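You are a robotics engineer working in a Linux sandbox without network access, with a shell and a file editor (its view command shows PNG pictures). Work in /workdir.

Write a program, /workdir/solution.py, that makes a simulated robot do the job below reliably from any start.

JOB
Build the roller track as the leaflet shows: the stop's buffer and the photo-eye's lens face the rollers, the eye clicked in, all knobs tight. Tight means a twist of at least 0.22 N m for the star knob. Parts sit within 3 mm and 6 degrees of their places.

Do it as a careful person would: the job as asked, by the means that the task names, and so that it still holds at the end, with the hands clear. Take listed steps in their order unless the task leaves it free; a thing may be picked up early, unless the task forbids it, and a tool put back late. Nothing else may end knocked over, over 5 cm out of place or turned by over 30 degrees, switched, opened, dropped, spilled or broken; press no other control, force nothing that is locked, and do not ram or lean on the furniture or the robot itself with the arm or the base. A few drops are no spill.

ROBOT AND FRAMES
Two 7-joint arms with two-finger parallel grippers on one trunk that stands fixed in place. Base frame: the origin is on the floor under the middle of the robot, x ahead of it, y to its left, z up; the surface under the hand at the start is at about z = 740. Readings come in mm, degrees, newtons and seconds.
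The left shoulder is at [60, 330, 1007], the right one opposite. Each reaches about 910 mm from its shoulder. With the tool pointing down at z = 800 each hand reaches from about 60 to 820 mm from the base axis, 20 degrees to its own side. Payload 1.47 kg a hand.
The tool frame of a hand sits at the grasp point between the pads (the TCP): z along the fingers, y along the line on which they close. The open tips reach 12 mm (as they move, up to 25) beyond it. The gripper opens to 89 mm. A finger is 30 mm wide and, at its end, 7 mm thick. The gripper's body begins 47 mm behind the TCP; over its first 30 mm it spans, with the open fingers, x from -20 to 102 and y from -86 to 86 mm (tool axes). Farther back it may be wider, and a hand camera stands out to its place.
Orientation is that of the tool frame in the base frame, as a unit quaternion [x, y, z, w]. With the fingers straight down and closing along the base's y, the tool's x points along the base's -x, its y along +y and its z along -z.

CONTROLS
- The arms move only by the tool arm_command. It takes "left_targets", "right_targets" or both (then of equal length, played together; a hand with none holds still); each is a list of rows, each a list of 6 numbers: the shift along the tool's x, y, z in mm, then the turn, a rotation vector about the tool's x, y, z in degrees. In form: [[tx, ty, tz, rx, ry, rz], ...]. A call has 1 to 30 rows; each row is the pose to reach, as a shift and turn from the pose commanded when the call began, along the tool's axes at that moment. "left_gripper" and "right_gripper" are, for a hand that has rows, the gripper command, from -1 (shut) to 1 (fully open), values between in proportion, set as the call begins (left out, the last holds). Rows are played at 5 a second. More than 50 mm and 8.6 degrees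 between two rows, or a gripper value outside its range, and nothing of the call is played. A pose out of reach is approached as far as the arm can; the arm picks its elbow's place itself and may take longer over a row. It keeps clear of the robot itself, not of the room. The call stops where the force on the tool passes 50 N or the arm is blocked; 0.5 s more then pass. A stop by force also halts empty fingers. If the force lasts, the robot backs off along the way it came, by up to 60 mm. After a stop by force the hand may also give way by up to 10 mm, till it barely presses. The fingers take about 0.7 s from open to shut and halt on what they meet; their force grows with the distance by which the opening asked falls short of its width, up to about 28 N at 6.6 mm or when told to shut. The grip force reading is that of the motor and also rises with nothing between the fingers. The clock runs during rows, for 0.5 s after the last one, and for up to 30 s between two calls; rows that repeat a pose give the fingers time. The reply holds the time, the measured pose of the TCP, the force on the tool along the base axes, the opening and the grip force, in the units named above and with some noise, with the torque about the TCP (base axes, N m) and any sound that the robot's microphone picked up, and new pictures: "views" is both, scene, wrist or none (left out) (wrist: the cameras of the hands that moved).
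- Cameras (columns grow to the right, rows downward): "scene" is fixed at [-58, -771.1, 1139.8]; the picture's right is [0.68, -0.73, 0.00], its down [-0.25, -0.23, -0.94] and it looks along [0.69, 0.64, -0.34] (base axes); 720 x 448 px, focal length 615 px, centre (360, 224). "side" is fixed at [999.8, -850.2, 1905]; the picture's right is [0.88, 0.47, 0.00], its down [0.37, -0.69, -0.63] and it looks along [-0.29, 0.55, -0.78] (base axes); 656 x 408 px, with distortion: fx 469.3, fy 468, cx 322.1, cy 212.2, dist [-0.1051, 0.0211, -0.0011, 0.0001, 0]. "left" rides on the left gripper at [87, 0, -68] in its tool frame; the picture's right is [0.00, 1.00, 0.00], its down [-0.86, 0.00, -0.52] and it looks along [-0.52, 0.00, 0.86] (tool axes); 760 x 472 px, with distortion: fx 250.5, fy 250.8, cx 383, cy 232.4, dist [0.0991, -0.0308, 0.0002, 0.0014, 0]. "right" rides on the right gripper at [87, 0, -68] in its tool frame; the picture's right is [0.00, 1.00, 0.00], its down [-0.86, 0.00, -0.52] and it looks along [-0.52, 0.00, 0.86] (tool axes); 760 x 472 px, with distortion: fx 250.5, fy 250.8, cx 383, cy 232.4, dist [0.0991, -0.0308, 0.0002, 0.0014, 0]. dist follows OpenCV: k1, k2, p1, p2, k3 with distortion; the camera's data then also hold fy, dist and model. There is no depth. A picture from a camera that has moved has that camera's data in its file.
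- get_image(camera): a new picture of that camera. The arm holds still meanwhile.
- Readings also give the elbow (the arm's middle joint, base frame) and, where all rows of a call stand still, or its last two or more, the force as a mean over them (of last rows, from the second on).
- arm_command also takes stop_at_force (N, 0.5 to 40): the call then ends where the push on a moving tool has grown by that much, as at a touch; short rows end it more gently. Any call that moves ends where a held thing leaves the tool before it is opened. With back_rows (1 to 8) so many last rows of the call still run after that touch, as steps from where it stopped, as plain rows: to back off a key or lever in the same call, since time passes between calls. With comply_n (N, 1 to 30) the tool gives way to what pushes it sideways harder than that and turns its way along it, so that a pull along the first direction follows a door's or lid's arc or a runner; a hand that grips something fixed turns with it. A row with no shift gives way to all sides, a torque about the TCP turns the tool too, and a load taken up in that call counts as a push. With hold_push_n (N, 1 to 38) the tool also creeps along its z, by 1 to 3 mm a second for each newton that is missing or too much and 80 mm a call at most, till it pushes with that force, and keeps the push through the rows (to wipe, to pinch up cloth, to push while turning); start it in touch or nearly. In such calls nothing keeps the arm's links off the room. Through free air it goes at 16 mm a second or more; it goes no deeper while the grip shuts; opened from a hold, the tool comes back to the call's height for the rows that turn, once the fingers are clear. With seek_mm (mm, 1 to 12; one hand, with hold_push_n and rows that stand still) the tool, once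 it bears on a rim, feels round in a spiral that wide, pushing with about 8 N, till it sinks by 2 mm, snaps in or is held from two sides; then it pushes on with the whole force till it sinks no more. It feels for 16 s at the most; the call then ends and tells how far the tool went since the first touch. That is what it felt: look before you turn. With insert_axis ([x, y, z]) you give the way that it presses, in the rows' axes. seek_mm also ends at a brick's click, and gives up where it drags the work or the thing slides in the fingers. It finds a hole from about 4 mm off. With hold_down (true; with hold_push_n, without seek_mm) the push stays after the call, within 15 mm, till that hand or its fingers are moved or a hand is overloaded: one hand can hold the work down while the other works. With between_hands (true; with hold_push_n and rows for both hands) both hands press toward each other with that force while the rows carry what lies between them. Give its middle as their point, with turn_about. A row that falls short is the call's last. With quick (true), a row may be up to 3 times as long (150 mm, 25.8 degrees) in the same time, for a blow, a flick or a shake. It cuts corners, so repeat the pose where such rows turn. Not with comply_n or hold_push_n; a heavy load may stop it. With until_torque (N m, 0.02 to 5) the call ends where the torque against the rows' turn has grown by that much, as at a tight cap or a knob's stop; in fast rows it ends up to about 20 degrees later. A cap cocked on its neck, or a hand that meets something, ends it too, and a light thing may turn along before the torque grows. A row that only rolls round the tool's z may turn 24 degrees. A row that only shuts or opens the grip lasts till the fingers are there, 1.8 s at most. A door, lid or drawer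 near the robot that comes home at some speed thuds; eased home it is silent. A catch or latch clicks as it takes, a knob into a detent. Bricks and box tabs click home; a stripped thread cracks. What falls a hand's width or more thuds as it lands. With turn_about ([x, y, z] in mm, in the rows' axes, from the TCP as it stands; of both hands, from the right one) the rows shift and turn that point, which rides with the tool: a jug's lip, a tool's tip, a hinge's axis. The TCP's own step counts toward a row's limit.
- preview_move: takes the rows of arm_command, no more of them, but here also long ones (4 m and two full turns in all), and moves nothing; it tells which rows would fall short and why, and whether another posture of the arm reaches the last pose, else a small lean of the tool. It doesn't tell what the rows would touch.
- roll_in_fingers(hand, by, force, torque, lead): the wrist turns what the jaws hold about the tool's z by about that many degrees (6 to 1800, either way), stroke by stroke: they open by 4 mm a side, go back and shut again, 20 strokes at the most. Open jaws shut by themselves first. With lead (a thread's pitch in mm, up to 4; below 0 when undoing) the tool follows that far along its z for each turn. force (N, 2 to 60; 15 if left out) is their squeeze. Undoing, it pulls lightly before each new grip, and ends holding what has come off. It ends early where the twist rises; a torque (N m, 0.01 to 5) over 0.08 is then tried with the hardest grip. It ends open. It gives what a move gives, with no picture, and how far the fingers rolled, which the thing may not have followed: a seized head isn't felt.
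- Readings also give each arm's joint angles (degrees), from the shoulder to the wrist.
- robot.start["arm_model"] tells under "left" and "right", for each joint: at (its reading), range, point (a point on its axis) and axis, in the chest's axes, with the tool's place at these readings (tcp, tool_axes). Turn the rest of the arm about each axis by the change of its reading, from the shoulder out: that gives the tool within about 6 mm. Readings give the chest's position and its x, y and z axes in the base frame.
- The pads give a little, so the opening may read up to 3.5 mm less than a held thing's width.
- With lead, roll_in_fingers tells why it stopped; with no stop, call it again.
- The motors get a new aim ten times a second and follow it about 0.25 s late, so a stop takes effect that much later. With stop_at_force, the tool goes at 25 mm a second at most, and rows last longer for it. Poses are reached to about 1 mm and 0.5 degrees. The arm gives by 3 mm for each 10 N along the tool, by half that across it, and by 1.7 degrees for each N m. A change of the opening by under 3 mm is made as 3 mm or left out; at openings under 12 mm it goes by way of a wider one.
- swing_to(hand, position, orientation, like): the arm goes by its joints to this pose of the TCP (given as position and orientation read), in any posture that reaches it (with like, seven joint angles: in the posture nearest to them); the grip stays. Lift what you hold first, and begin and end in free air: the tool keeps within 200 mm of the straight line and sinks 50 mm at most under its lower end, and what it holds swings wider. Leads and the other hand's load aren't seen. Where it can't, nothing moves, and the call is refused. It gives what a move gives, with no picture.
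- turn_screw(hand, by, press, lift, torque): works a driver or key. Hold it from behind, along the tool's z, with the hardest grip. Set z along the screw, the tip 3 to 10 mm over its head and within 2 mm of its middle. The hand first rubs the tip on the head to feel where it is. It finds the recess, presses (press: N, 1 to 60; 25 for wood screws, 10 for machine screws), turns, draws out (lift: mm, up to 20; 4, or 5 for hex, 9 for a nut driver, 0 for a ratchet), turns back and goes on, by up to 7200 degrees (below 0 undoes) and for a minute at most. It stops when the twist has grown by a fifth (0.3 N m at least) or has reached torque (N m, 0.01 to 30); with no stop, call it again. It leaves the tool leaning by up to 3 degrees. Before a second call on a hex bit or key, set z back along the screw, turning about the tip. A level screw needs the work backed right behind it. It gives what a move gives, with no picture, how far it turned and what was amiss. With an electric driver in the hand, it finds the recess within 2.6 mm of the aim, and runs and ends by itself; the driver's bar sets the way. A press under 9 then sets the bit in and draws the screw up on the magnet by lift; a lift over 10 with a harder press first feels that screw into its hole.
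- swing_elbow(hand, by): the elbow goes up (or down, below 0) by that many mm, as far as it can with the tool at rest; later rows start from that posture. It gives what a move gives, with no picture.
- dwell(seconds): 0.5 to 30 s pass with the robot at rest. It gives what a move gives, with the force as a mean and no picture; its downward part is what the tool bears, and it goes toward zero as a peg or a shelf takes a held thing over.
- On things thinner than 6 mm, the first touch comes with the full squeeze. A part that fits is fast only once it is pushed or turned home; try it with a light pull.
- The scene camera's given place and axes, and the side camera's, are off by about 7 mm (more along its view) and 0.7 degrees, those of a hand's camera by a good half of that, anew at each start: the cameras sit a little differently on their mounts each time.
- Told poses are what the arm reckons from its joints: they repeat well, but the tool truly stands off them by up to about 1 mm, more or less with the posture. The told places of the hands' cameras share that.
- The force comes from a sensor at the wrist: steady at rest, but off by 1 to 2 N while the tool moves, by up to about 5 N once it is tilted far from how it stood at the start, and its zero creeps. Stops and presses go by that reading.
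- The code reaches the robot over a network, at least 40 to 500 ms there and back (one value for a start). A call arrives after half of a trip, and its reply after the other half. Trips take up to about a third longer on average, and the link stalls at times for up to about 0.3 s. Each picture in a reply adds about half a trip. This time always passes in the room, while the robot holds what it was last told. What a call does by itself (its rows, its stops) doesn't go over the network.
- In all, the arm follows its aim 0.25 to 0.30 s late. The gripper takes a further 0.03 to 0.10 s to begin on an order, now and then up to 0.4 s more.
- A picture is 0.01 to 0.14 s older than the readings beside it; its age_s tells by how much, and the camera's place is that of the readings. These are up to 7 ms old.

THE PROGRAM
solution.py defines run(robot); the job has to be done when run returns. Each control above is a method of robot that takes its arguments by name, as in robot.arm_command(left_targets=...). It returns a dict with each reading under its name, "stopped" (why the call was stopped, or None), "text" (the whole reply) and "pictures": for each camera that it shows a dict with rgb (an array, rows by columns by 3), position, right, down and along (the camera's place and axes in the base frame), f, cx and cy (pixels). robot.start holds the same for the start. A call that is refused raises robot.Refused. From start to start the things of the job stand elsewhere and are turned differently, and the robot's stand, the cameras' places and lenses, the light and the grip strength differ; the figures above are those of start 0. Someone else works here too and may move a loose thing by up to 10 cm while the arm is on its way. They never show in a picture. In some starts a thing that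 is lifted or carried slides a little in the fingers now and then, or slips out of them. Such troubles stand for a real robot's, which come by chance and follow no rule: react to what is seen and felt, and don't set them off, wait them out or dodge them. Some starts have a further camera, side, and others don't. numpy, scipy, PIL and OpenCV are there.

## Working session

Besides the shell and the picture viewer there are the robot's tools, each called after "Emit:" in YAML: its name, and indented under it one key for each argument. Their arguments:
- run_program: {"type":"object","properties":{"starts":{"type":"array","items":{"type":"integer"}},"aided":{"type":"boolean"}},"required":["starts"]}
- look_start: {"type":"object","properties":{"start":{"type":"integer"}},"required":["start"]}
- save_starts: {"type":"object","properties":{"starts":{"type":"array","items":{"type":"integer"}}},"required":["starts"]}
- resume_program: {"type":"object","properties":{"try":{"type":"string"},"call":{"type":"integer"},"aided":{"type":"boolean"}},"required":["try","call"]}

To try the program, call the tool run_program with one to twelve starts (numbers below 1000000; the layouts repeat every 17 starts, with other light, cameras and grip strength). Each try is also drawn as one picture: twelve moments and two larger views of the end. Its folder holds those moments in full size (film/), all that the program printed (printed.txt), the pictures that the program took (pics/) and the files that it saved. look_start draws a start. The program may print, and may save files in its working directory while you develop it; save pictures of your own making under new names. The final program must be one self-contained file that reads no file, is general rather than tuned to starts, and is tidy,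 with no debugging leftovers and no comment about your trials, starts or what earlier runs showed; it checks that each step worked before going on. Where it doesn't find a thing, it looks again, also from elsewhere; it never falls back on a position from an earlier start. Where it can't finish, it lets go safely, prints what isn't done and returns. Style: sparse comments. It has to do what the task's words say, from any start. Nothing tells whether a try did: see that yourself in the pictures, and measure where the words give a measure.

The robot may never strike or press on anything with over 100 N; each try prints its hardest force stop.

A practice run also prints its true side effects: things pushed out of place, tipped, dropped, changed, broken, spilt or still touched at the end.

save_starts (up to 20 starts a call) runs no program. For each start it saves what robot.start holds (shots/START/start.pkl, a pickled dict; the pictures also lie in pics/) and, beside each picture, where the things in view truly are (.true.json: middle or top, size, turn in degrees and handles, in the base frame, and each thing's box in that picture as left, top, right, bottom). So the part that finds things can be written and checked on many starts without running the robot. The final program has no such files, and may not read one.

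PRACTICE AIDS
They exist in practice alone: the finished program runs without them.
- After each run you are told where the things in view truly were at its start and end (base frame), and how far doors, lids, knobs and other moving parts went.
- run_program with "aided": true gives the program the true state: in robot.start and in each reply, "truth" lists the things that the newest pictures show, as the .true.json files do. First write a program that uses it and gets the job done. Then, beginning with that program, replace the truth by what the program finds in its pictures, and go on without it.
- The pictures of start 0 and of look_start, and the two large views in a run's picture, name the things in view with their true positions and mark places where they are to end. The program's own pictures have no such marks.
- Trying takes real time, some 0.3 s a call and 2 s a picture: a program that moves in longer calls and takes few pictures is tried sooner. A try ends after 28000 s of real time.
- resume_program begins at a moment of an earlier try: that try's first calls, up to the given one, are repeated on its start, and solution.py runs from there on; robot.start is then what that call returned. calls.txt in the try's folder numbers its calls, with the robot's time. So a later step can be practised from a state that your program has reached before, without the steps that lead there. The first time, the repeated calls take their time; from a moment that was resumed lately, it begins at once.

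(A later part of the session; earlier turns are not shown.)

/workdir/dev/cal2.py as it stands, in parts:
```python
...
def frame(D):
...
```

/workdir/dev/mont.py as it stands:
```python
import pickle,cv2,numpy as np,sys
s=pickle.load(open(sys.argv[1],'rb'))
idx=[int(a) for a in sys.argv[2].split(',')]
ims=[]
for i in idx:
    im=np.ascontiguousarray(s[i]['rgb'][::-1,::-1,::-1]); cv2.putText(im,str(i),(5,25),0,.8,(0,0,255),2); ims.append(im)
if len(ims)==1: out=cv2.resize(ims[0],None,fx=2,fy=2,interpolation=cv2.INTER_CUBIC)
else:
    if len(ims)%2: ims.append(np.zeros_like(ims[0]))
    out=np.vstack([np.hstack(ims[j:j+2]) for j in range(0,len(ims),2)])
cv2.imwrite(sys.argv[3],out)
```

View /workdir/start0/pics/000_scene.png

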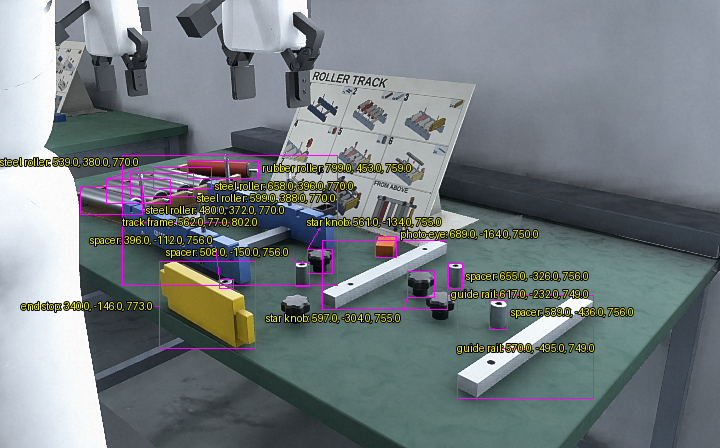

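```bash
cd /workdir; python3 -c "
import pickle,numpy as np
D=pickle.load(open('dev/D2.pkl','rb')); print({k:round(float(v),2) for k,v in D.items()})
s=pickle.load(open('shots/0/start.pkl','rb')); print(s.keys()); print(s['arm_model']); print({k:{kk:vv for kk,vv in v.items() if kk!='rgb'} for k,v in s['pictures'].items()})
"; ls shots/0 shots/0/pics; cat shots/0/pics/*scene.true.json | head -c 2500; python3 dev/mont.py runs/005_start18/shots.pkl 0,1,2,3,6,7 v/a.png; nproc; python3 -c "import scipy,cv2,numpy;print(scipy.__version__,cv2.__version__,numpy.__version__)"
```

```text
{'fx': 539.56, 'fy': 75.91, 'fa': -90.73, 'fz': 741.0, 'L': 170.18, 'vi': 79.92, 'vo': 100.27, 'H': 60.03, 'z0': 4.61, 'sw': 4.38, 'sd': 12.29, 'u0': -138.78, 'pitch': 59.75, 'su': 152.32, 'ssw': 5.34, 'ssd': 23.02, 'st0': -109.8, 'st1': 70.29, 'sv': 90.06, 'sr': 3.61, 'sh': 123.51, 'sr2': 4.05, 'th': 110.88, 'cz0': 5.94, 'cz1': 20.83, 'cw': 11.96, 'c0': -109.77, 'c1': 70.4, 'ch': -0.12, 'chz': 1.09, 'c0_': -4.64, 'c1_': 5.24, 'c2_': 1.0, 'c3_': 0.02, 'c4_': -0.14, 'c5_': 0.44, 'du': 0.0, 'dv': 0.0, 'ku': 118.29, 'kv': 126.54, 'kz': 58.31, 'kiu': 10.32, 'kiv': 17.14, 'kt': 0.02, 'kf': 49.21, 'r1x': 616.28, 'r1y': -233.67, 'r1a': 179.55, 'r2x': 568.22, 'r2y': -495.27, 'r2a': -3.35, 'rl': 134.63, 'rw': 13.21, 'rh': 17.67, 'h0': -89.98, 'h1': 89.63, 'hr': 4.23, 'g0': -89.53, 'g1': 89.67, 'tz': 740.43, 'sR': 9.78, 'sri': 4.12, 'sH': 32.0, 'ex': 688.77, 'ey': -165.96, 'ea': -57.29, 'el': 22.68, 'ew': 14.75, 'eh': 19.02, 'px': 337.52, 'py': -146.88, 'pa': 178.3, 'pt': 8.97, 'pl': 78.52, 'ph': 64.87, 'tt': 4.94, 'tl': 99.71, 't0': 11.88, 't1': 48.96, 'bt': 13.0, 'bl': 67.5, 'b0': 43.16, 'b1': 62.59, 'kR': 19.0, 'kH': 30.0, 'kh': 18.0, 'kr': 10.0, 's0x': 508.17, 's0y': -151.69, 's1x': 396.17, 's1y': -113.86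, 's2x': 587.36, 's2y': -436.17, 's3x': 654.56, 's3y': -327.11}
dict_keys(['stopped', 'text', 'time', 'left_position', 'left_orientation', 'left_force', 'left_wrist_torque', 'left_gripper_width', 'left_grip_force', 'left_joint angles', 'left_elbow', 'right_position', 'right_orientation', 'right_force', 'right_wrist_torque', 'right_gripper_width', 'right_grip_force', 'right_joint angles', 'right_elbow', 'chest position', 'chest axes', 'pictures', 'arm_model'])
{'left': {'at': [39.1, -15.16, -14.37, 123.84, -3.91, 70.95, -153.46], 'range': [[-175.0, 175.0], [-116.0, 118.0], [-175.0, 175.0], [-3.0, 181.0], [-175.0, 175.0], [-95.0, 178.0], [-175.0, 175.0]], 'point': [[60.0, 330.0, 0.0], [60.0, 330.0, 0.0], [0.5, 378.3, 282.8], [46.9, 357.5, 296.1], [361.5, 206.6, 257.1], [361.5, 206.6, 257.1], [429.5, 172.7, 160.1]], 'axis': [[0.0, 0.0, -1.0], [0.6307, 0.7761, 0.0], [0.2029, -0.1649, -0.9652], [0.425, 0.9029, -0.0649], [-0.8457, 0.4216, 0.3271], [0.446, 0.895, -0.0004], [0.0009, 0.0, 1.0]], 'slides': [False, False, False, False, False, False, False], 'tcp': [429.3, 172.7, 10.3], 'tool_axes': [[-1.0, -0.0009, 0.0009], [-0.0009, 1.0, 0.0], [-0.0009, 0.0, -1.0]]}, 'right': {'at': [78.92, -34.95, -46.78, 124.66, -24.96, 81.84, -138.23], 'range': [[-175.0, 175.0], [-116.0, 118.0], [-175.0, 175.0], [-3.0, 181.0], [-175.0, 175.0], [-95.0, 178.0], [-175.0, 175.0]], 'point': [[60.0, -330.0, 0.0], [60.0, -330.0, 0.0], [27.8, -494.7, 240.2], [71.0, -473.1, 260.8], [353.5, -265.6, 281.2], [353.5, -265.6, 281.2], [410.2, -215.2, 184.0]], 'axis': [[0.0, 0.0, 1.0], [-0.9814, 0.1921, 0.0], [-0.1101, -0.5622, 0.8197], [-0.5574, 0.7177, 0.4174], [0.7395, 0.6577, -0.1435], [-0.6646, 0.7472, -0.0003], [-0.001, -0.0013, -1.0]], 'slides': [False, False, False, False, False, False, False], 'tcp':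 [410.0, -215.4, 34.2], 'tool_axes': [[-1.0, 0.0021, 0.001], [0.0021, 1.0, -0.0013], [-0.001, -0.0013, -1.0]]}}
{'scene': {'position': array([ -58. , -771.1, 1139.8]), 'right': array([ 0.6806, -0.7326,  0.    ]), 'down': array([-0.247 , -0.2295, -0.9415]), 'along': array([ 0.6897,  0.6408, -0.3371]), 'f': 615.4, 'cx': 360.0, 'cy': 224.0, 'age_s': 0.089}, 'right': {'position': array([ 323.7, -215.4, 1108.5]), 'right': array([ 3.0e-04,  1.0e+00, -1.7e-03]), 'down': array([8.56e-01, 6.00e-04, 5.17e-01]), 'along': array([ 0.517 , -0.0016, -0.856 ]), 'f': 250.5, 'cx': 383.0, 'cy': 232.4, 'fy': 250.8, 'dist': array([ 0.0991, -0.0308,  0.0002,  0.0014,  0.    ]), 'model': 'radial', 'age_s': 0.046}, 'left': {'position': array([ 342.1,  173.5, 1085.5]), 'right': array([-2.5e-03,  1.0e+00, -2.0e-04]), 'down': array([0.8561, 0.0023, 0.5168]), 'along': array([ 0.5168,  0.0011, -0.8561]), 'f': 250.5, 'cx': 383.0, 'cy': 232.4, 'fy': 250.8, 'dist': array([ 0.0991, -0.0308,  0.0002,  0.0014,  0.    ]), 'model': 'radial', 'age_s': 0.033}, 'side': {'position': array([ 999.8, -850.2, 1905. ]), 'right': array([0.8822, 0.4709, 0.    ]), 'down': array([ 0.3672, -0.6878, -0.6262]), 'along': array([-0.2949,  0.5525, -0.7796]), 'f': 469.3, 'cx': 322.1, 'cy': 212.2, 'fy': 468.0, 'dist': array([-1.051e-01,  2.110e-02, -1.100e-03,  1.000e-04,  0.000e+00]), 'model': 'radial', 'age_s': 0.091}}
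shots/0:
pics
start.pkl

shots/0/pics:
000_left.json
000_left.png
000_left.true.json
000_right.json
000_right.png
000_right.true.json
000_scene.json
000_scene.png
000_scene.true.json
000_side.json
000_side.png
000_side.true.json
{"time_s": 0.0, "things": [{"name": "track frame", "centre": [562.0, 77.0, 802.0], "size": [340.0, 247.0, 125.0], "yaw": -91.0, "tilt": 0, "foot_top_z": [740.0, 865.0], "box": [122, 155, 337, 285]}, {"name": "steel roller", "centre": [599.0, 388.0, 770.0], "size": [37.0, 198.0, 37.0], "yaw": 8.0, "tilt": 0, "foot_top_z": [751.0, 789.0], "box": [130, 173, 193, 196]}, {"name": "rubber roller", "centre": [799.0, 453.0, 759.0], "size": [37.0, 198.0, 37.0], "yaw": -150.0, "tilt": 0, "foot_top_z": [740.0, 777.0], "box": [187, 160, 258, 178]}, {"name": "steel roller", "centre": [480.0, 372.0, 770.0], "size": [37.0, 198.0, 37.0], "yaw": 8.0, "tilt": 0, "foot_top_z": [751.0, 789.0], "box": [80, 186, 142, 214]}, {"name": "steel roller", "centre": [658.0, 396.0, 770.0], "size": [37.0, 198.0, 37.0], "yaw": 8.0, "tilt": 0, "foot_top_z": [751.0, 789.0], "box": [153, 167, 211, 188]}, {"name": "steel roller", "centre": [539.0, 380.0, 770.0], "size": [37.0, 198.0, 37.0], "yaw": 8.0, "tilt": 0, "foot_top_z": [751.0, 789.0], "box": [106, 179, 170, 203]}, {"name": "end stop", "centre": [340.0, -146.0, 773.0], "size": [24.0, 200.0, 66.0], "yaw": 178.0, "tilt": 0, "foot_top_z": [740.0, 806.0], "box": [159, 261, 255, 348]}, {"name": "guide rail", "centre": [570.0, -495.0, 749.0], "size": [270.0, 26.0, 18.0], "yaw": -3.0, "tilt": 0, "foot_top_z": [740.0, 758.0], "box": [457, 295, 593, 398]}, {"name": "spacer", "centre": [508.0, -150.0, 756.0], "size": [20.0, 20.0, 32.0], "yaw": -97.0, "tilt": 0, "foot_top_z": [740.0, 772.0], "box": [295, 262, 309, 286]}, {"name": "spacer",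 "centre": [396.0, -112.0, 756.0], "size": [20.0, 20.0, 32.0], "yaw": -71.0, "tilt": 0, "foot_top_z": [740.0, 772.0], "box": [219, 279, 233, 288]}, {"name": "guide rail", "centre": [617.0, -232.0, 749.0], "size": [270.0, 26.0, 18.0], "yaw": 180.0, "tilt": 0, "foot_top_z": [740.0, 758.0], "box": [322, 240, 447, 309]}, {"name": "spacer", "centre": [589.0, -436.0, 756.0], "size": [20.0, 20.0, 32.0], "yaw": 98.0, "tilt": 0, "foot_top_z": [740.0, 772.0], "box": [489, 300, 507, 329]}, {"name": "spacer", "centre": [655.0, -326.0, 756.0], "size": [20.0, 20.0, 32.0], "yaw": 77.0, "tilt": 0, "foot_top_z": [740.0, 772.0], "box": [448, 263, 462, 288]}, {"name": "photo-eye", "centre": [689.0, -164.0, 750.0], "size": [20.0, 30.0, 46.0], "yaw": -47.0, "tilt": 90, "foot_top_z": [740.0, 760.0], "box": [375, 236, 396, 257]}, {"name": "star knob", "centre": [561.0, -134.0, 755.0], "size": [38.0, 37.0, 30.0], "yaw": 72.0, "tilt": 02
1.16.1 4.12.0 2.3.5
```

View /workdir/v/a.png

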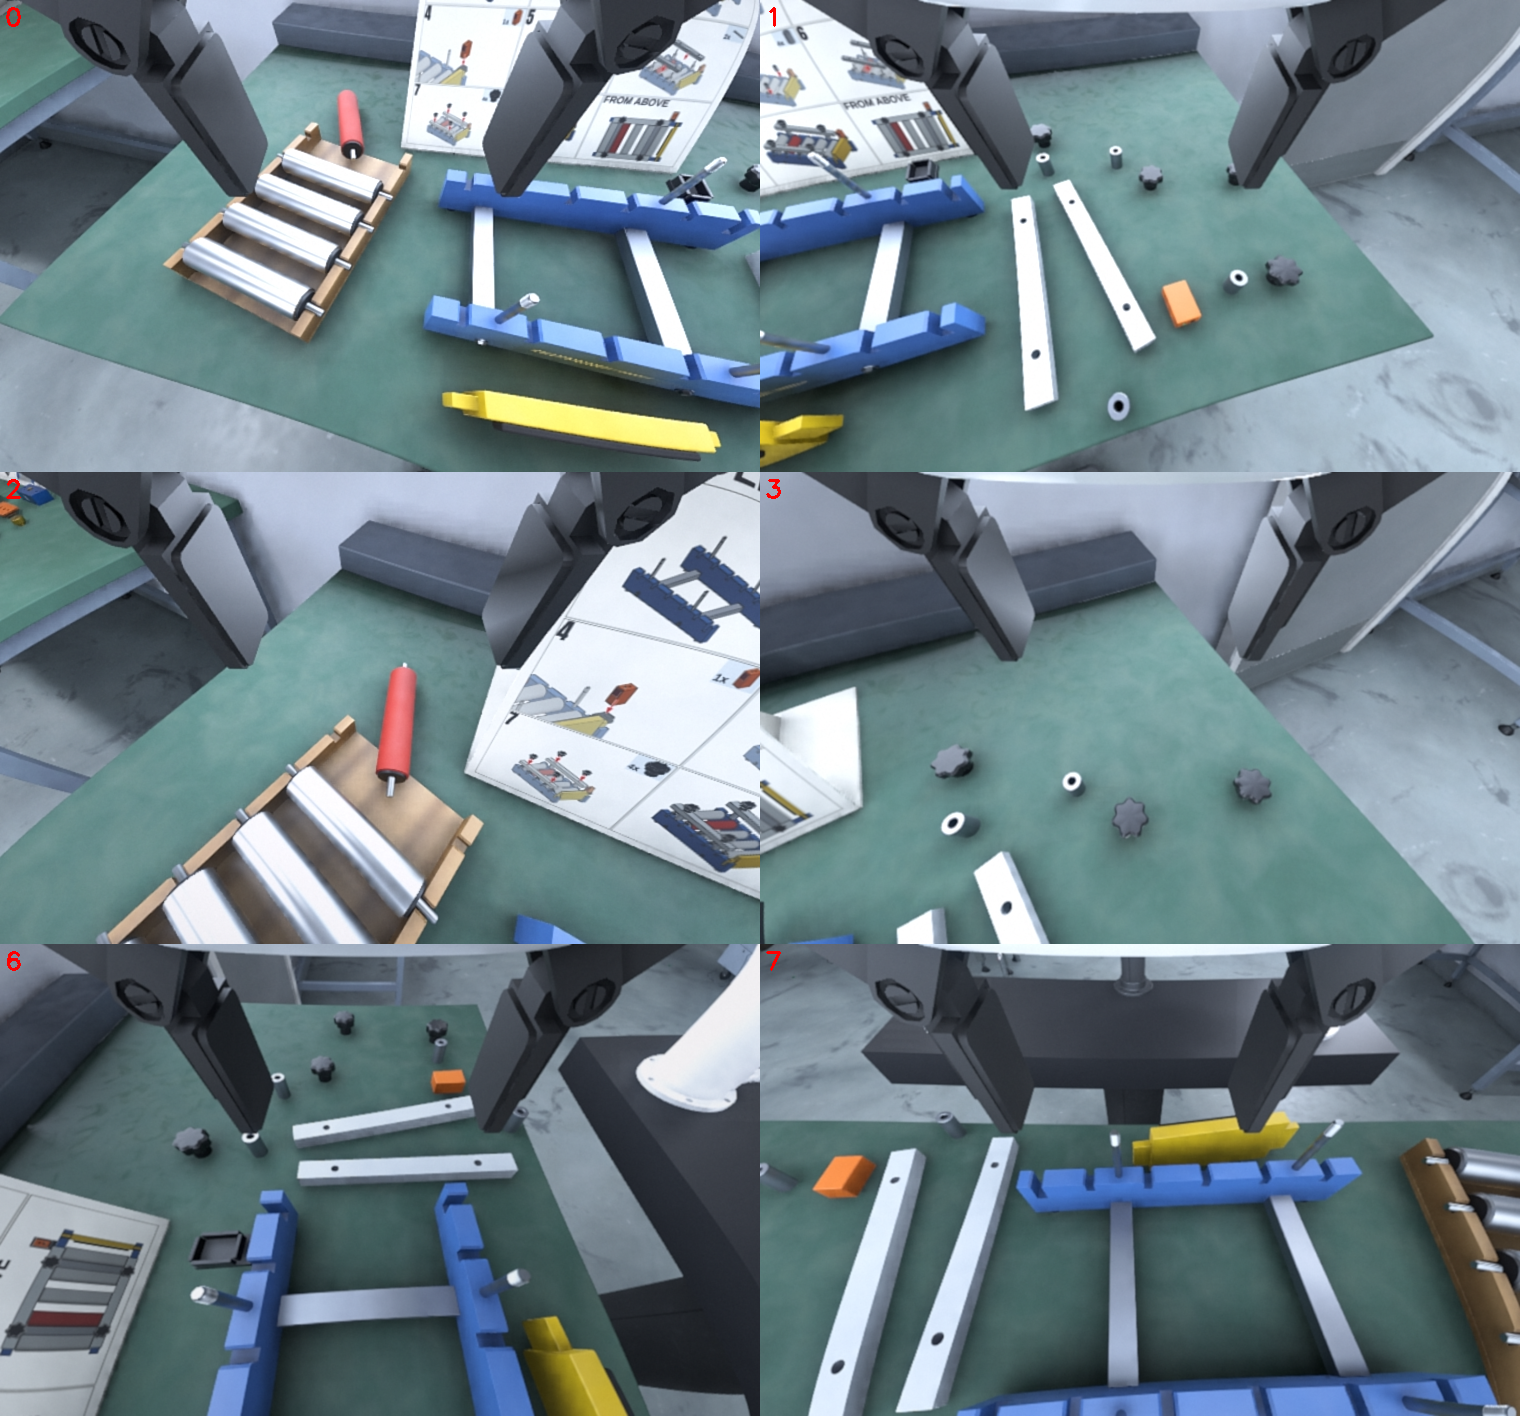

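```bash
cd /workdir; cat > dev/lay.py <<'E'
import json,glob,pickle,numpy as np
def layout(i):
    T={}
    for f in glob.glob(f'/workdir/shots/{i}/pics/*.true.json'):
        for t in json.load(open(f))['things']: T[(t['name'],tuple(t['centre']))]=t
    return sorted(T.values(),key=lambda t:t['name'])
if __name__=='__main__':
  import cv2
  ims=[]
  for i in range(17):
    im=np.full((400,290,3),255,np.uint8)
    def px(x,y): return (int((x-200)*.33),int((620-y)*.32))
    for t in layout(i):
        c=np.array(t['centre'][:2]); a=np.radians(t['yaw']); s=t['size']
        if t['name']=='photo-eye': s=[30,46]
        R=np.array([[np.cos(a),-np.sin(a)],[np.sin(a),np.cos(a)]])
        P=np.array([px(*(c+R@[u*s[0]/2,v*s[1]/2])) for u,v in((1,1),(1,-1),(-1,-1),(-1,1))])
        col={'track frame':(200,100,0),'steel roller':(120,120,120),'rubber roller':(0,0,255),'end stop':(0,200,220),'guide rail':(180,180,180),'spacer':(0,160,0),'photo-eye':(0,120,255),'star knob':(0,0,0)}.get(t['name'],(255,0,255))
        if t['name']=='track frame': cv2.polylines(im,[P],True,col,1)
        else: cv2.fillPoly(im,[P],col)
    for sy in(-330,330): cv2.circle(im,px(60,sy),int(710*.325),(255,150,255),1)
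    cv2.putText(im,str(i),(3,15),0,.6,(0,0,255),2); im[:,-1]=0; im[-1]=0
    ims.append(im)
  ims.append(ims[0]*0)
  cv2.imwrite('/workdir/v/a.png',np.vstack([np.hstack(ims[j:j+6]) for j in range(0,18,6)]))
  print([len(layout(i)) for i in range(17)])
E
python3 dev/lay.py; python3 -c "
import pickle
for i in range(17):
    s=pickle.load(open(f'shots/{i}/start.pkl','rb')); print(i,s['chest position'],s['chest axes'][0],s['left_position'],s['right_position'],list(s['pictures']), s['pictures']['scene']['position'])
"
```

```text
[16, 16, 16, 16, 16, 16, 16, 16, 16, 16, 16, 16, 16, 16, 16, 16, 16]
0 [-0.1, 0.0, 1007.0] [1.0, 0.0004, 0.0] [429.3, 172.8, 1017.4] [410.2, -215.3, 1041.2] ['scene', 'right', 'left', 'side'] [ -58.  -771.1 1139.8]
1 [-0.1, 0.1, 1007.1] [1.0, 0.0004, 0.0] [371.7, 123.2, 1103.8] [459.9, -311.8, 1012.5] ['scene', 'right', 'left', 'side'] [ 171.9  870.9 1320.8]
2 [-0.1, 0.1, 1006.8] [1.0, 0.0, 0.0] [462.0, 23.2, 1071.9] [377.6, -366.5, 1095.9] ['scene', 'right', 'left', 'side'] [  307.5 -1043.1  1115. ]
3 [0.1, -0.1, 1007.1] [1.0, 0.0004, 0.0] [385.9, 68.5, 1073.1] [393.2, -243.9, 1051.7] ['scene', 'right', 'left', 'side'] [ 289.1  845.5 1334.8]
4 [0.1, 0.0, 1006.9] [1.0, 0.0, 0.0] [453.1, 230.7, 1057.8] [374.7, -114.0, 1108.0] ['scene', 'right', 'left', 'side'] [ 199.7 -821.8 1131.6]
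5 [0.1, 0.0, 1006.9] [1.0, 0.0004, 0.0] [433.5, 161.0, 1045.0] [387.2, -253.3, 1091.7] ['scene', 'right', 'left', 'side'] [  -2.8  798.1 1254. ]
6 [0.1, 0.1, 1007.3] [1.0, 0.0004, 0.0] [442.3, 136.0, 1063.8] [440.0, -231.8, 1007.0] ['scene', 'right', 'left', 'side'] [ 193.9  871.4 1242.9]
7 [-0.1, 0.2, 1006.9] [1.0, 0.0004, 0.0] [378.6, 99.2, 1067.4] [449.2, -311.1, 1054.0] ['scene', 'right', 'left', 'side'] [ 134.7  861.1 1164.7]
8 [-0.1, -0.1, 1006.9] [1.0, 0.0004, 0.0] [383.0, 80.0, 1106.5] [393.4, -243.9, 1067.9] ['scene', 'right', 'left', 'side'] [  -7.1 -848.7 1260.5]
9 [-0.1, 0.1, 1007.0] [1.0, 0.0004, 0.0] [427.9, 176.4, 1012.3] [392.7, -245.9, 1111.9] ['scene', 'right', 'left', 'side'] [ 165.6 1051.7 1312.9]
10 [0.0, -0.2, 1007.1] [1.0, 0.0004, 0.0] [390.4, 32.6, 1091.2] [348.6, -304.0, 1107.9] ['scene', 'right', 'left', 'side'] [ 201.2 1187.6 1284.8]
11 [-0.1, -0.1, 1007.0] [1.0, 0.0, 0.0] [384.3, 75.5, 1056.0] [490.0, -366.7, 1012.3] ['scene', 'right', 'left', 'side'] [ -22.8 -844.8 1126.7]
12 [-0.1, 0.0, 1007.0] [1.0, 0.0004, 0.0] [408.8, 217.1, 1081.4] [372.5, -120.8, 1077.6] ['scene', 'right', 'left', 'side'] [ -62.7  910.1 1363.3]
13 [0.1, 0.1, 1007.1] [1.0, 0.0004, 0.0] [417.6, 199.0, 1032.3] [429.8, -171.8, 1039.0] ['scene', 'right', 'left', 'side'] [  97.6 -770.6 1150.3]
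14 [-0.2, -0.1, 1007.1] [1.0, 0.0004, 0.0] [415.8, 202.3, 1074.7] [353.0, -603.2, 1098.3] ['scene', 'right', 'left', 'side'] [  21.8  948.  1131.3]
15 [0.2, 0.0, 1007.0] [1.0, 0.0004, 0.0] [442.4, 136.4, 1037.3] [407.8, -218.1, 1065.3] ['scene', 'right', 'left', 'side'] [ 275.9 -887.8 1093. ]
16 [-0.0, -0.0, 1007.1] [1.0, 0.0004, 0.0] [387.8, 56.1, 1112.1] [474.5, -325.2, 1037.2] ['scene', 'right', 'left', 'side'] [  255.8 -1044.3  1124.7]
```

View /workdir/v/a.png

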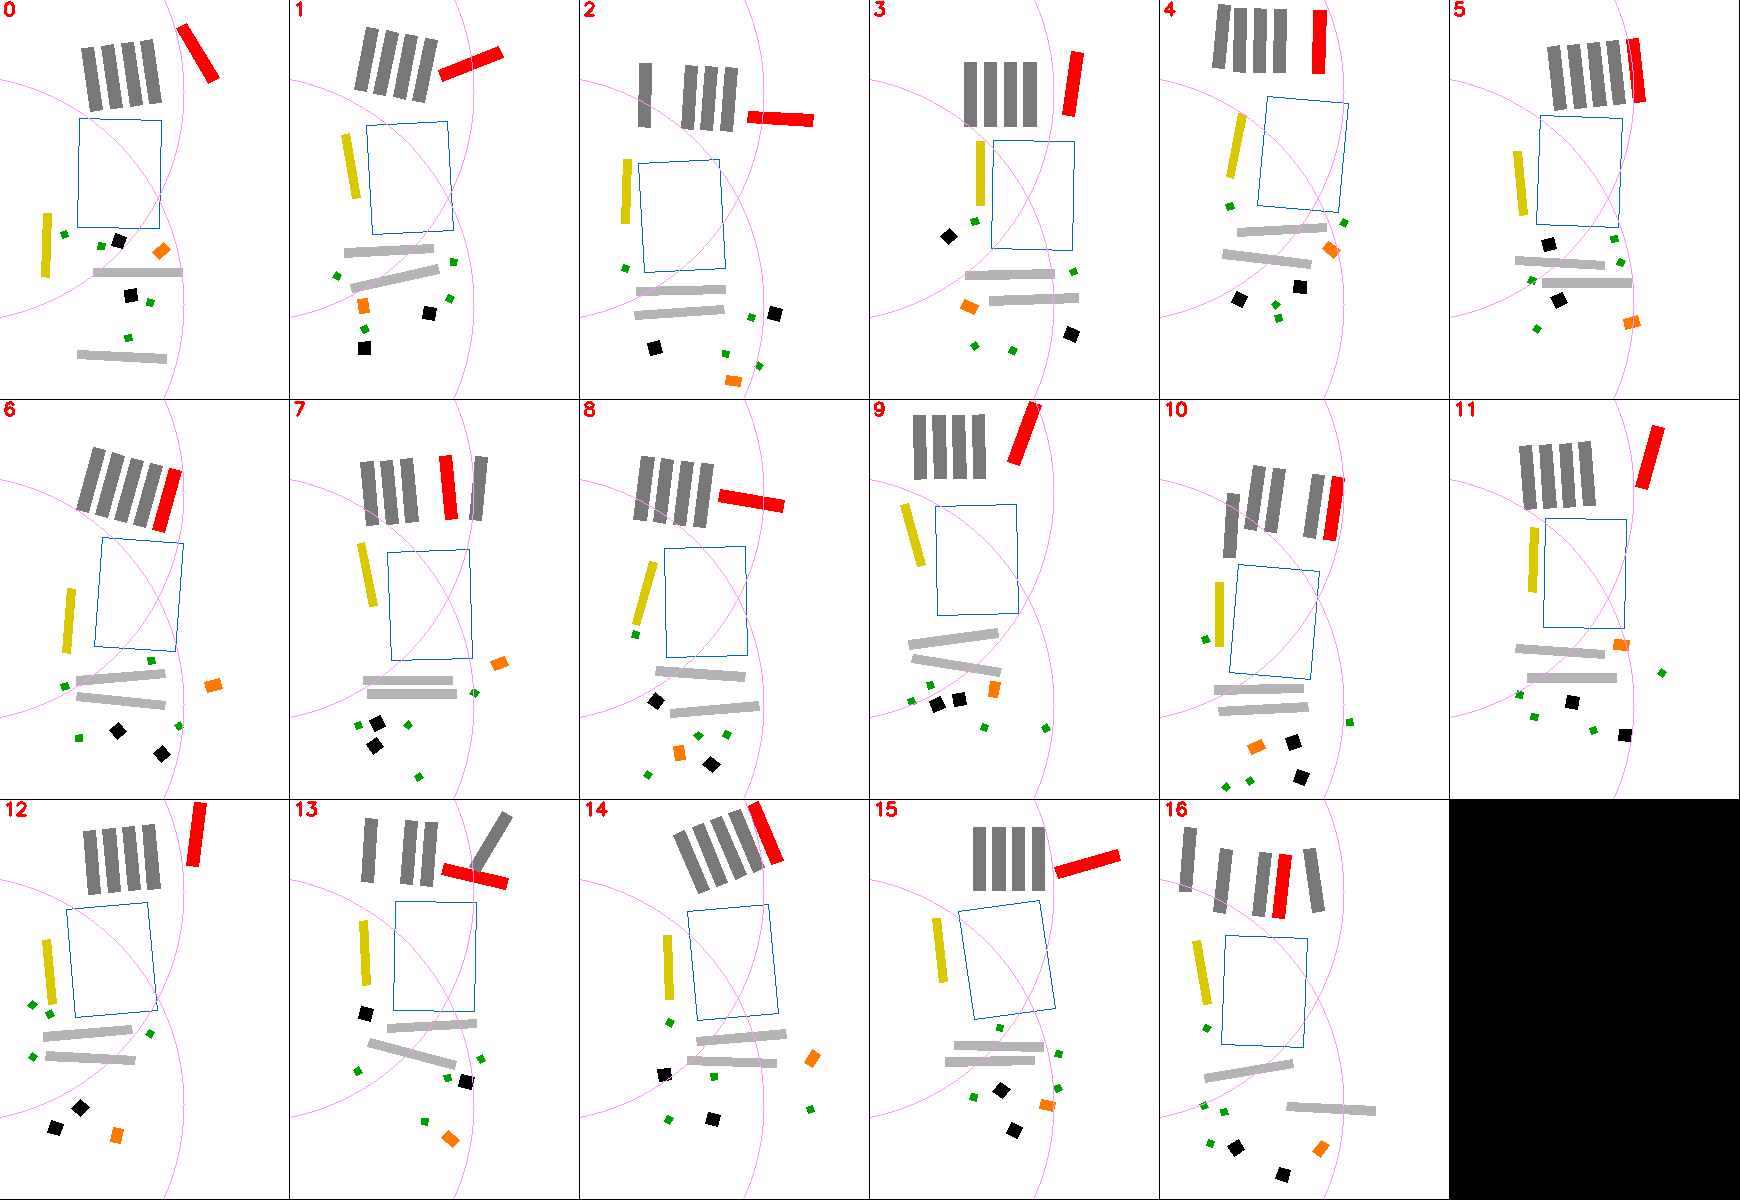

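```bash
cd /workdir; df -h . | tail -1; ls runs/005_start18 runs/005_start18/pics | head -30; head -5 runs/005_start18/calls.txt; cat runs/005_start18/pics/$(ls runs/005_start18/pics | grep json | sed -n 9p) | head -c 700; du -sh runs; grep -h -i "short" runs/00*/printed.txt | head -5 | cut -c1-400
```

```text
/dev/vda        252G  1.7G   80G   3% /
runs/005_start18:
calls.txt
film
film.png
pics
printed.txt
shots.pkl
solution.py
start.pkl

runs/005_start18/pics:
000_left.json
000_left.png
000_right.json
000_right.png
000_scene.json
000_scene.png
000_side.json
000_side.png
002_left.json
002_left.png
003_right.json
003_right.png
005_left.json
005_left.png
006_right.json
006_right.png
009_left.json
009_left.png
010_right.json
1 1.8 s arm_command
2 1.9 s get_image
3 1.9 s get_image
4 4.0 s arm_command
5 4.0 s get_image
{"position": [589.3, 391.9, 1053.7], "right": [-1.0, -0.0022, 0.0], "down": [-0.0018, 0.8545, 0.5195], "along": [-0.0012, 0.5195, -0.8545], "f": 250.5, "cx": 383.0, "cy": 232.4, "fy": 250.8, "dist": [0.0991, -0.0308, 0.0002, 0.0014, 0], "model": "radial", "age_s": 0.041}246M	runs
PREV right [780, -330, 900] 0.86 {'stopped': None} ['stopped', 'text', 'right hand would fall short', 'truth', 'pictures'] right hand would fall short: row 1 (row 1: joint 1, 7 at its end (1 is at the shoulder); short by 11.0 mm and 0.0 degrees; no clear posture reaches the last pose from here; it does with the tool turned by [0.0, -15.0, 0.0] degrees about the base axes)
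PREV right [500, -400, 800] 0.74 {'stopped': None} ['stopped', 'text', 'right hand would fall short', 'truth', 'pictures'] right hand would fall short: row 1 (row 1: joint 7 at its end (1 is at the shoulder); short by 76.0 mm and 15.0 degrees; another posture of the arm reaches the last pose)
PREV right [500, -100, 800] 1.06 {'stopped': None} ['stopped', 'text', 'right hand would fall short', 'truth', 'pictures'] right hand would fall short: row 1 (row 1: joint 7 at its end (1 is at the shoulder); short by 59.0 mm and 18.0 degrees; another posture of the arm reaches the last pose)
```

```bash
mkdir -p /workdir/src; cd /workdir; cat > src/a_geometry.py <<'E'
"""Builds the roller track with two arms, guided by the hand cameras and the wrist forces.

Lengths are in mm, angles in degrees, and poses are 4 x 4 matrices in the base frame.
"""
from itertools import product

import cv2
import numpy as np
from scipy.spatial.transform import Rotation

BENCH = 740.0
X, Y, Z = np.eye(3)
DOWN = np.diag([-1.0, 1.0, -1.0, 1.0])


class Setback(Exception):
    """A step did not work and may be tried again."""


# ---------------------------------------------------------------- poses

def shift(*offset):
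    pose = np.eye(4)
    pose[:3, 3] = np.hstack(offset)
    return pose


def turn(rotvec):
    pose = np.eye(4)
    pose[:3, :3] = Rotation.from_rotvec(rotvec, degrees=True).as_matrix()
    return pose


def rotvec_of(pose):
    return Rotation.from_matrix(pose[:3, :3]).as_rotvec(degrees=True)


def about(point, motion):
    return shift(point) @ motion @ shift(-np.asarray(point))


def inv(pose):
    return np.linalg.inv(pose)


def apply(pose, points):
    return points @ pose[:3, :3].T + pose[:3, 3]


def norm(v):
    return np.linalg.norm(v, axis=-1)


def unit(v):
    return v / np.maximum(norm(v), 1e-9)[..., None]


def dot(a, b):
    return np.sum(a * b, axis=-1)


def wrap(angle):
    return (angle + 180) % 360 - 180


def bearing(v):
    return np.degrees(np.arctan2(v[..., 1], v[..., 0]))


def angle_about(axis, a, b):
    return np.degrees(np.arctan2(dot(np.cross(a, b), axis), dot(a, b)))


def tilt_between(a, b):
    """The smallest rotation vector that takes direction a to direction b."""
    axis = unit(np.cross(a, b))
    return axis * angle_about(axis, a, b)


def lean_and_yaw(tool):
    lean = tilt_between(-Z, tool[:3, 2])
    return lean, bearing((turn(-lean) @ tool @ DOWN)[:3, 0])


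def tool_pose(position, yaw, lean=0.0):
    """The camera looks along yaw and rises as the tool leans."""
    return shift(position) @ turn(Z * yaw) @ turn(Y * lean) @ DOWN


def blend(a, b, share):
    return shift((b - a)[:3, 3] * share) @ a @ turn(rotvec_of(inv(a) @ b) * share)


E
cat > src/d_arm.py <<'E'
# ---------------------------------------------------------------- arms

UPPER_ARM, FOREARM, WRIST = (293.0, 52.5), (342.5, 77.5), (247.0, 76.0)
FULL_OPEN = 88.7


class Arm:
    def __init__(self, robot, name):
        self.robot, self.name = robot, name
        self.side = 1 if name == "left" else -1
        self.signs = np.array([-self.side, 1] * 3 + [-self.side])
        self.shoulder = np.add(robot.start["chest position"], robot.start["arm_model"][name]["point"][0])
        self.mount = np.eye(4)
        self.read(robot.start)
        self.aim = self.pose

    def read(self, reply):
        self.reply = reply
        self.pose = shift(reply[self.name + "_position"])
        self.pose[:3, :3] = Rotation.from_quat(reply[self.name + "_orientation"]).as_matrix()
        self.joints = np.array(reply[self.name + "_joint angles"]) * self.signs
        self.width = reply[self.name + "_gripper_width"]
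        self.force = np.array(reply.get(self.name + "_mean force", reply[self.name + "_force"]), float)
        self.torque = np.array(reply[self.name + "_wrist_torque"], float)

    def solve(self, poses):
        """Joint angles with the elbow straight up, and the reach that is left."""
        axis = poses[..., :3, 2]
        flange = poses[..., :3, 3] - WRIST[0] * axis - self.shoulder
        upper, fore = np.hypot(*UPPER_ARM), np.hypot(*FOREARM)
        along = unit(flange * [1, 1, 0])
        for _ in range(8):
            out = unit(along - dot(along, axis)[..., None] * axis)
            wrist = flange - WRIST[1] * out
            span = np.clip(norm(wrist), 100, upper + fore - 0.1)
            pitch = np.arctan2(norm(wrist[..., :2]), wrist[..., 2])
            q2 = (pitch - np.arccos((upper ** 2 + span ** 2 - fore ** 2) / (2 * upper * span))
                  - np.arctan2(UPPER_ARM[1], UPPER_ARM[0]))
            q24 = (pitch + np.arccos((fore ** 2 + span ** 2 - upper ** 2) / (2 * fore * span))
                   + np.arctan2(FOREARM[1], FOREARM[0]))
            ahead = unit(wrist * [1, 1, 0])
            along = ahead * np.sin(q24)[..., None] + Z * np.cos(q24)[..., None]
        hinge = np.cross(out, axis)
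        joints = np.stack([bearing(ahead), np.degrees(q2), 0 * q2, np.degrees(q24 - q2),
                           angle_about(along, np.cross(Z, ahead), hinge), angle_about(hinge, along, axis),
                           angle_about(axis, out, poses[..., :3, 0])], axis=-1)
        return joints, upper + fore - norm(wrist)

    def strain(self, poses):
        """How awkward the poses are for the arm; infinite where it cannot take them."""
        joints, spare = self.solve(poses)
        q4, q5, q6, q7 = np.moveaxis(np.abs(joints[..., 3:]), -1, 0)
        fine = (spare > 4) & (q4 < 160) & (q5 < 80) & (q6 > 18) & (q6 < 150) & (q7 < 155)
        cost = (np.maximum(30 - spare, 0) / 12) ** 2 + (q7 / 130) ** 4 + (q5 / 60) ** 2
        return np.where(fine, cost + (np.maximum(40 - q6, 0) / 15) ** 2, np.inf)

    def in_reach(self, pose):
        """The pose, drawn toward the shoulder as far as needed."""
        inward = unit((self.shoulder - pose[:3, 3]) * [1, 1, 0])
        while self.solve(pose)[1] < 4 and dot(self.shoulder - pose[:3, 3], inward) > 300:
            pose = shift(3 * inward) @ pose
        return pose

    def send(self, rows, grip=None, **options):
        if grip is not None:
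            options[self.name + "_gripper"] = float(np.clip(2 * grip / FULL_OPEN - 1, -1, 1))
        options[self.name + "_targets"] = np.round(rows, 3).tolist()
        self.read(self.robot.arm_command(**options))
        return self.reply["stopped"]

    def expect(self, pose):
        """Keeps track of the commanded pose, which stops and short reaches reset unseen."""
        axes = self.pose[:3, :3]
        give = axes @ (axes.T @ self.force * [0.15, 0.15, 0.3])
        rest = shift(-give) @ self.pose
        off, twist = (pose - rest)[:3, 3], rotvec_of(inv(rest) @ pose)
        slack = 0.5 + 2 * norm(self.torque)
        self.aim = (shift(off * min(1, 1.5 / max(norm(off), 1e-6))) @ rest
                    @ turn(twist * min(1, slack / max(norm(twist), 1e-6))))

    def follow(self, poses, **options):
        """Plays the poses as rows; tells whether all were played."""
        for first in range(0, len(poses), 20):
            batch = poses[first:first + 20]
            steps = [inv(self.aim) @ pose for pose in batch]
            if self.send([np.r_[step[:3, 3], rotvec_of(step)] for step in steps], **options):
                self.expect(min(batch, key=lambda pose: norm((pose - self.pose)[:3].ravel())))
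                log("  stop", self.name, self.reply["stopped"][:70], self.pose[:3, 3], self.force)  # dev
                return False
            self.expect(batch[-1])
        return True

    def line(self, start, goal, step):
        count = int(max(norm((goal - start)[:3, 3]) / step, norm(rotvec_of(inv(start) @ goal)) / 8)) + 1
        return [blend(start, goal, (i + 1) / count) for i in range(count)]

    def move(self, goal, step=40, rest=1, **options):
        return self.follow(self.line(self.aim, goal, step) + [goal] * rest, **options)

    def grip(self, width, rows=2):
        self.follow([self.aim] * rows, grip=width)

    def sweep(self, start, goal):
        """A straight way that turns the hand the way round that its last joint allows."""
        (lean0, yaw0), (lean1, yaw1) = lean_and_yaw(start), lean_and_yaw(goal)
        here, there = self.solve(np.array([start, goal]))[0]
        expected = there[0] - here[0] - there[6] + self.joints[6] + wrap(here[6] - self.joints[6])
        yaw = expected + wrap(yaw1 - yaw0 - expected)
        travel = (goal - start)[:3, 3]
        count = int(max(norm(travel) / 38, (abs(yaw) + norm(lean1 - lean0)) / 8)) + 1
        return [shift(start[:3, 3] + travel * s) @ turn(lean0 + (lean1 - lean0) * s)
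                @ turn(Z * (yaw0 + yaw * s)) @ DOWN for s in np.linspace(0, 1, count + 1)[1:]]

    def swing(self, goal):
        """Goes to a pose in free air and takes the elbow-up posture there."""
        try:
            self.read(self.robot.swing_to(
                hand=self.name, position=goal[:3, 3].tolist(),
                orientation=Rotation.from_matrix(goal[:3, :3]).as_quat().tolist(),
                like=(self.solve(goal)[0] * self.signs).tolist()))
        except self.robot.Refused as refusal:
            log("  swing refused", refusal)  # dev
            return False
        self.expect(goal)
        return True

    def home(self):
        return tool_pose([370, 400 * self.side, 1000], 180, 15)


E
cat > dev/head.py <<'E'
import numpy as np
np.set_printoptions(precision=2, suppress=True, linewidth=220)
LOG = []
def log(*a):
    s = ' '.join(f'{x:.2f}' if isinstance(x, (float, np.floating)) else str(x) for x in a)
    for f in LOG: f(s)
E
cat > dev/tail.py <<'E'


import pickle as _pk, time as _tm, traceback as _tb
class _Rec:
    def __init__(s, robot):
        s.r = robot; s.Refused = robot.Refused; s.start = robot.start; s.n = 0; s.t = robot.start.get('time', 0)
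        s.f = open('rec.pkl', 'wb'); s.dump('start', {}, robot.start)
    def dump(s, name, kw, r):
        if isinstance(r, dict):
            r = dict(r); r['pictures'] = {k: dict(v, rgb=cv2.imencode('.png', v['rgb'])[1] if name == 'start' and 0 else None) for k, v in (r.get('pictures') or {}).items()}
        _pk.dump((s.n, name, kw, r), s.f); s.f.flush()
    def __getattr__(s, name):
        def call(**kw):
            s.n += 1
            try: r = getattr(s.r, name)(**kw)
            except s.Refused as e:
                s.dump(name, kw, str(e)); raise
            s.t = r.get('time', s.t); s.dump(name, kw, r); return r
        return call
_run = run
def run(robot):
    cv2.setNumThreads(1)
    rec = _Rec(robot); f = open('log.txt', 'w')
    LOG[:] = [lambda s: (f.write(f'[{rec.n} {rec.t:.0f}] {s}\n'), f.flush())]
    try: _run(rec)
    except Exception:
        log(_tb.format_exc()); print(_tb.format_exc()[-700:])
    log('end cpu', _tm.process_time())
E
cat > dev/build.py <<'E'
import sys,glob,re
mode=sys.argv[1]; extra=sys.argv[2:]
src=''.join(open(f).read() for f in sorted(glob.glob('/workdir/src/*.py')))
if mode=='final':
    src='\n'.join(l for l in src.split('\n') if not l.endswith('# dev'))
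    src=src.replace(' as refusal:',':')
    open('/workdir/solution.py','w').write(src.rstrip()+'\n')
else:
    src=open('/workdir/dev/head.py').read()+src+''.join(open(f).read() for f in extra)
    open('/workdir/dev/sol.py','w').write(src)
    if mode=='dev': open('/workdir/solution.py','w').write(src+open('/workdir/dev/tail.py').read())
E
cat > dev/x1.py <<'E'
def run(robot):
    arms=[Arm(robot,n) for n in('left','right')]
    fr=[t for t in robot.start['truth'] if t['name']=='track frame'][0]
    cx,cy=fr['centre'][0]-23,fr['centre'][1]
    def rep(a,g,tag):
        log(tag,a.name,g[:3,3],'err',(a.pose-g)[:3,3],'q',a.joints,'ik',a.solve(g)[0].round(),a.solve(g)[1],a.reply['stopped'] or '')
    for a in arms:
        g=a.home(); a.swing(g); rep(a,g,'home'); log(a.reply['text'][:300])
    for a in arms:
        s=a.side
        for g in [tool_pose([400,400*s,960],180,31),tool_pose([620,400*s,960],180,31),tool_pose([450,120*s,960],180,31),
                  tool_pose([cx-40,cy+s*60,940],90*s,10),tool_pose([cx-40,cy+s*120,940],-90*s,10),tool_pose([cx,cy+s*40,920],180-25*s,25),
                  tool_pose([cx+60,cy+s*100,900],180-25*s,30),a.home()]:
            g=a.in_reach(g)
            a.follow(a.sweep(a.aim,g)+[g]); rep(a,g,'go'); robot.get_image(camera=a.name)
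E
python3 dev/build.py dev dev/x1.py; cd dev; python3 -c "
from sol import *
import pickle
class R: start=pickle.load(open('../shots/0/start.pkl','rb'))
for n in('left','right'):
    a=Arm(R,n); print(a.joints,a.solve(a.pose),a.solve(a.home()),a.strain(a.home()))
    s=a.side
    for g in [tool_pose([400,400*s,960],180,31),tool_pose([620,400*s,960],180,31),tool_pose([450,120*s,960],180,31)]: print(a.solve(g),a.strain(g),apply(g,np.array([87,0,-68.])))
"
```

```text
[-39.1 -15.2  14.4 123.8   3.9  71.  153.5] (array([-23.03, -14.6 ,  -0.  , 123.76,  -0.05,  70.94, 156.87]), np.float64(233.43949153451803)) (array([ 15.14, -44.34,  -0.  , 152.56,  -4.61,  57.36,  17.13]), np.float64(368.59741463561545)) 0.006194228406004665
(array([ 13.5 , -46.  ,  -0.  , 167.32, -15.63,  29.13,  25.71]), np.float64(444.12090363540926)) inf [ 439.55  400.   1063.1 ]
(array([  7.29,   2.05,   0.  , 128.46, -11.61,  19.05,  17.26]), np.float64(254.02587755439384)) 1.9886595022363427 [ 659.55  400.   1063.1 ]
(array([-32.3 , -19.15,  -0.  , 147.1 ,  34.03,  29.49, -58.91]), np.float64(341.51995286729004)) 0.8544202744452039 [ 489.55  120.   1063.1 ]
[  78.9  -34.9  -46.8  124.7  -25.    81.8 -138.2] (array([  18.18,  -21.35,   -0.  ,  125.83,   -0.08,   75.66, -161.69]), np.float64(242.4247156923534)) (array([-15.14, -44.34,  -0.  , 152.56,   4.61,  57.36, -17.13]), np.float64(368.59741463561545)) 0.006194228406004662
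(array([-13.5 , -46.  ,  -0.  , 167.32,  15.63,  29.13, -25.71]), np.float64(444.12090363540926)) inf [ 439.55 -400.   1063.1 ]
(array([ -7.29,   2.05,   0.  , 128.46,  11.61,  19.05, -17.26]), np.float64(254.02587755439384)) 1.9886595022363427 [ 659.55 -400.   1063.1 ]
(array([ 32.3 , -19.15,  -0.  , 147.1 , -34.03,  29.49,  58.91]), np.float64(341.51995286729004)) 0.8544202744452042 [ 489.55 -120.   1063.1 ]
```

```bash
cd /workdir; python3 - <<'E'
s=open('src/d_arm.py').read()
a=s.index('    def solve('); b=s.index('    def in_reach(')
s=s[:a]+'''    def solve(self, poses):
        """Joint angles with the arm in the plane of the tool's axis, and the reach that is left."""
        axis = poses[..., :3, 2]
        flange = poses[..., :3, 3] - WRIST[0] * axis - self.shoulder
        out = unit(flange - dot(flange, axis)[..., None] * axis)
        wrist = flange - WRIST[1] * out
        upper, fore = np.hypot(*UPPER_ARM), np.hypot(*FOREARM)
        span = np.clip(norm(wrist), 100, upper + fore - 0.1)
        back = np.degrees(np.arccos((upper ** 2 + span ** 2 - fore ** 2) / (2 * upper * span))
                          + np.arctan2(UPPER_ARM[1], UPPER_ARM[0]))
        ahead = np.degrees(np.arccos((fore ** 2 + span ** 2 - upper ** 2) / (2 * fore * span))
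                           + np.arctan2(FOREARM[1], FOREARM[0]))
        pitch = np.degrees(np.arctan2(norm(wrist[..., :2]), wrist[..., 2]))
        bend = np.degrees(np.arctan2(dot(wrist, out), dot(wrist, axis)))
        joints = [bearing(wrist), pitch - back, 0 * span, back + ahead, 0 * span, bend - ahead,
                  angle_about(axis, out, poses[..., :3, 0])]
        return np.stack(joints, axis=-1), upper + fore - norm(wrist)

    def strain(self, poses):
        """How awkward the poses are for the arm; infinite where it cannot take them."""
        joints, spare = self.solve(poses)
        across = np.cross(Z, unit((poses[..., :3, 3] - self.shoulder) * [1, 1, 0]))
        sideways, roll = np.abs(dot(poses[..., :3, 2], across)), np.abs(joints[..., 6])
        fine = (spare > 4) & (joints[..., 3] < 168) & (sideways < 0.7) & (roll < 150)
        cost = (np.maximum(30 - spare, 0) / 12) ** 2 + (roll / 125) ** 4 + (sideways / 0.4) ** 2
        return np.where(fine, cost + (np.maximum(20 - joints[..., 5], 0) / 30) ** 2, np.inf)

'''+s[b:]
s=s.replace("expected = there[0] - here[0] - there[6] + self.joints[6] + wrap(here[6] - self.joints[6])","expected = (there - here) @ [1, 0, 0, 0, 0, 0, -1]")
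open('src/d_arm.py','w').write(s)
E
python3 dev/build.py dev dev/x1.py; cd dev; python3 -c "
from sol import *
import pickle
class R: start=pickle.load(open('../shots/0/start.pkl','rb'))
for n in('right',):
    a=Arm(R,n); print(a.joints,a.solve(a.pose),a.solve(a.home()),a.strain(a.home()))
    s=a.side
    for g in [tool_pose([400,400*s,960],180,31),tool_pose([620,400*s,960],180,31),tool_pose([450,120*s,960],180,31),tool_pose([600,330*s,770],180,31)]: print(a.solve(g),a.strain(g),apply(g,np.array([87,0,-68.])))
"; sed -i 's/\[400,400\*s,960\],180,31/[430,400*s,960],180,25/; s/\[620,400\*s,960\],180,31/[630,400*s,950],180,28/; s/\[450,120\*s,960\],180,31/[470,130*s,960],180-20*s,25/' x1.py; cd ..; python3 dev/build.py dev dev/x1.py
```

```text
[  78.9  -34.9  -46.8  124.7  -25.    81.8 -138.2] (array([  18.19,  -21.35,    0.  ,  125.83,    0.  ,   75.66, -161.76]), np.float64(242.4247681369299)) (array([-16.76, -44.3 ,   0.  , 152.59,   0.  ,  57.2 , -13.23]), np.float64(368.78982811613463)) 0.020424804784485898
(array([-18.71, -45.83,   0.  , 167.69,   0.  ,  28.37, -14.67]), np.float64(446.0270921885392)) 0.06756862705010987 [ 439.55 -400.   1063.1 ]
(array([ -9.02,   2.07,   0.  , 128.68,   0.  ,  18.6 ,  -8.73]), np.float64(255.0092580834705)) 0.027700079659349158 [ 659.55 -400.   1063.1 ]
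(array([ 38.7 , -18.61,   0.  , 148.86,   0.  ,  24.57,  34.1 ]), np.float64(350.19175036099944)) 0.3780374551708332 [ 489.55 -120.   1063.1 ]
(array([ -0.  ,  25.75,   0.  , 137.45,   0.  , -14.21,   0.  ]), np.float64(295.16712658717387)) 1.3001975443968297 [ 639.55 -330.    873.1 ]
```

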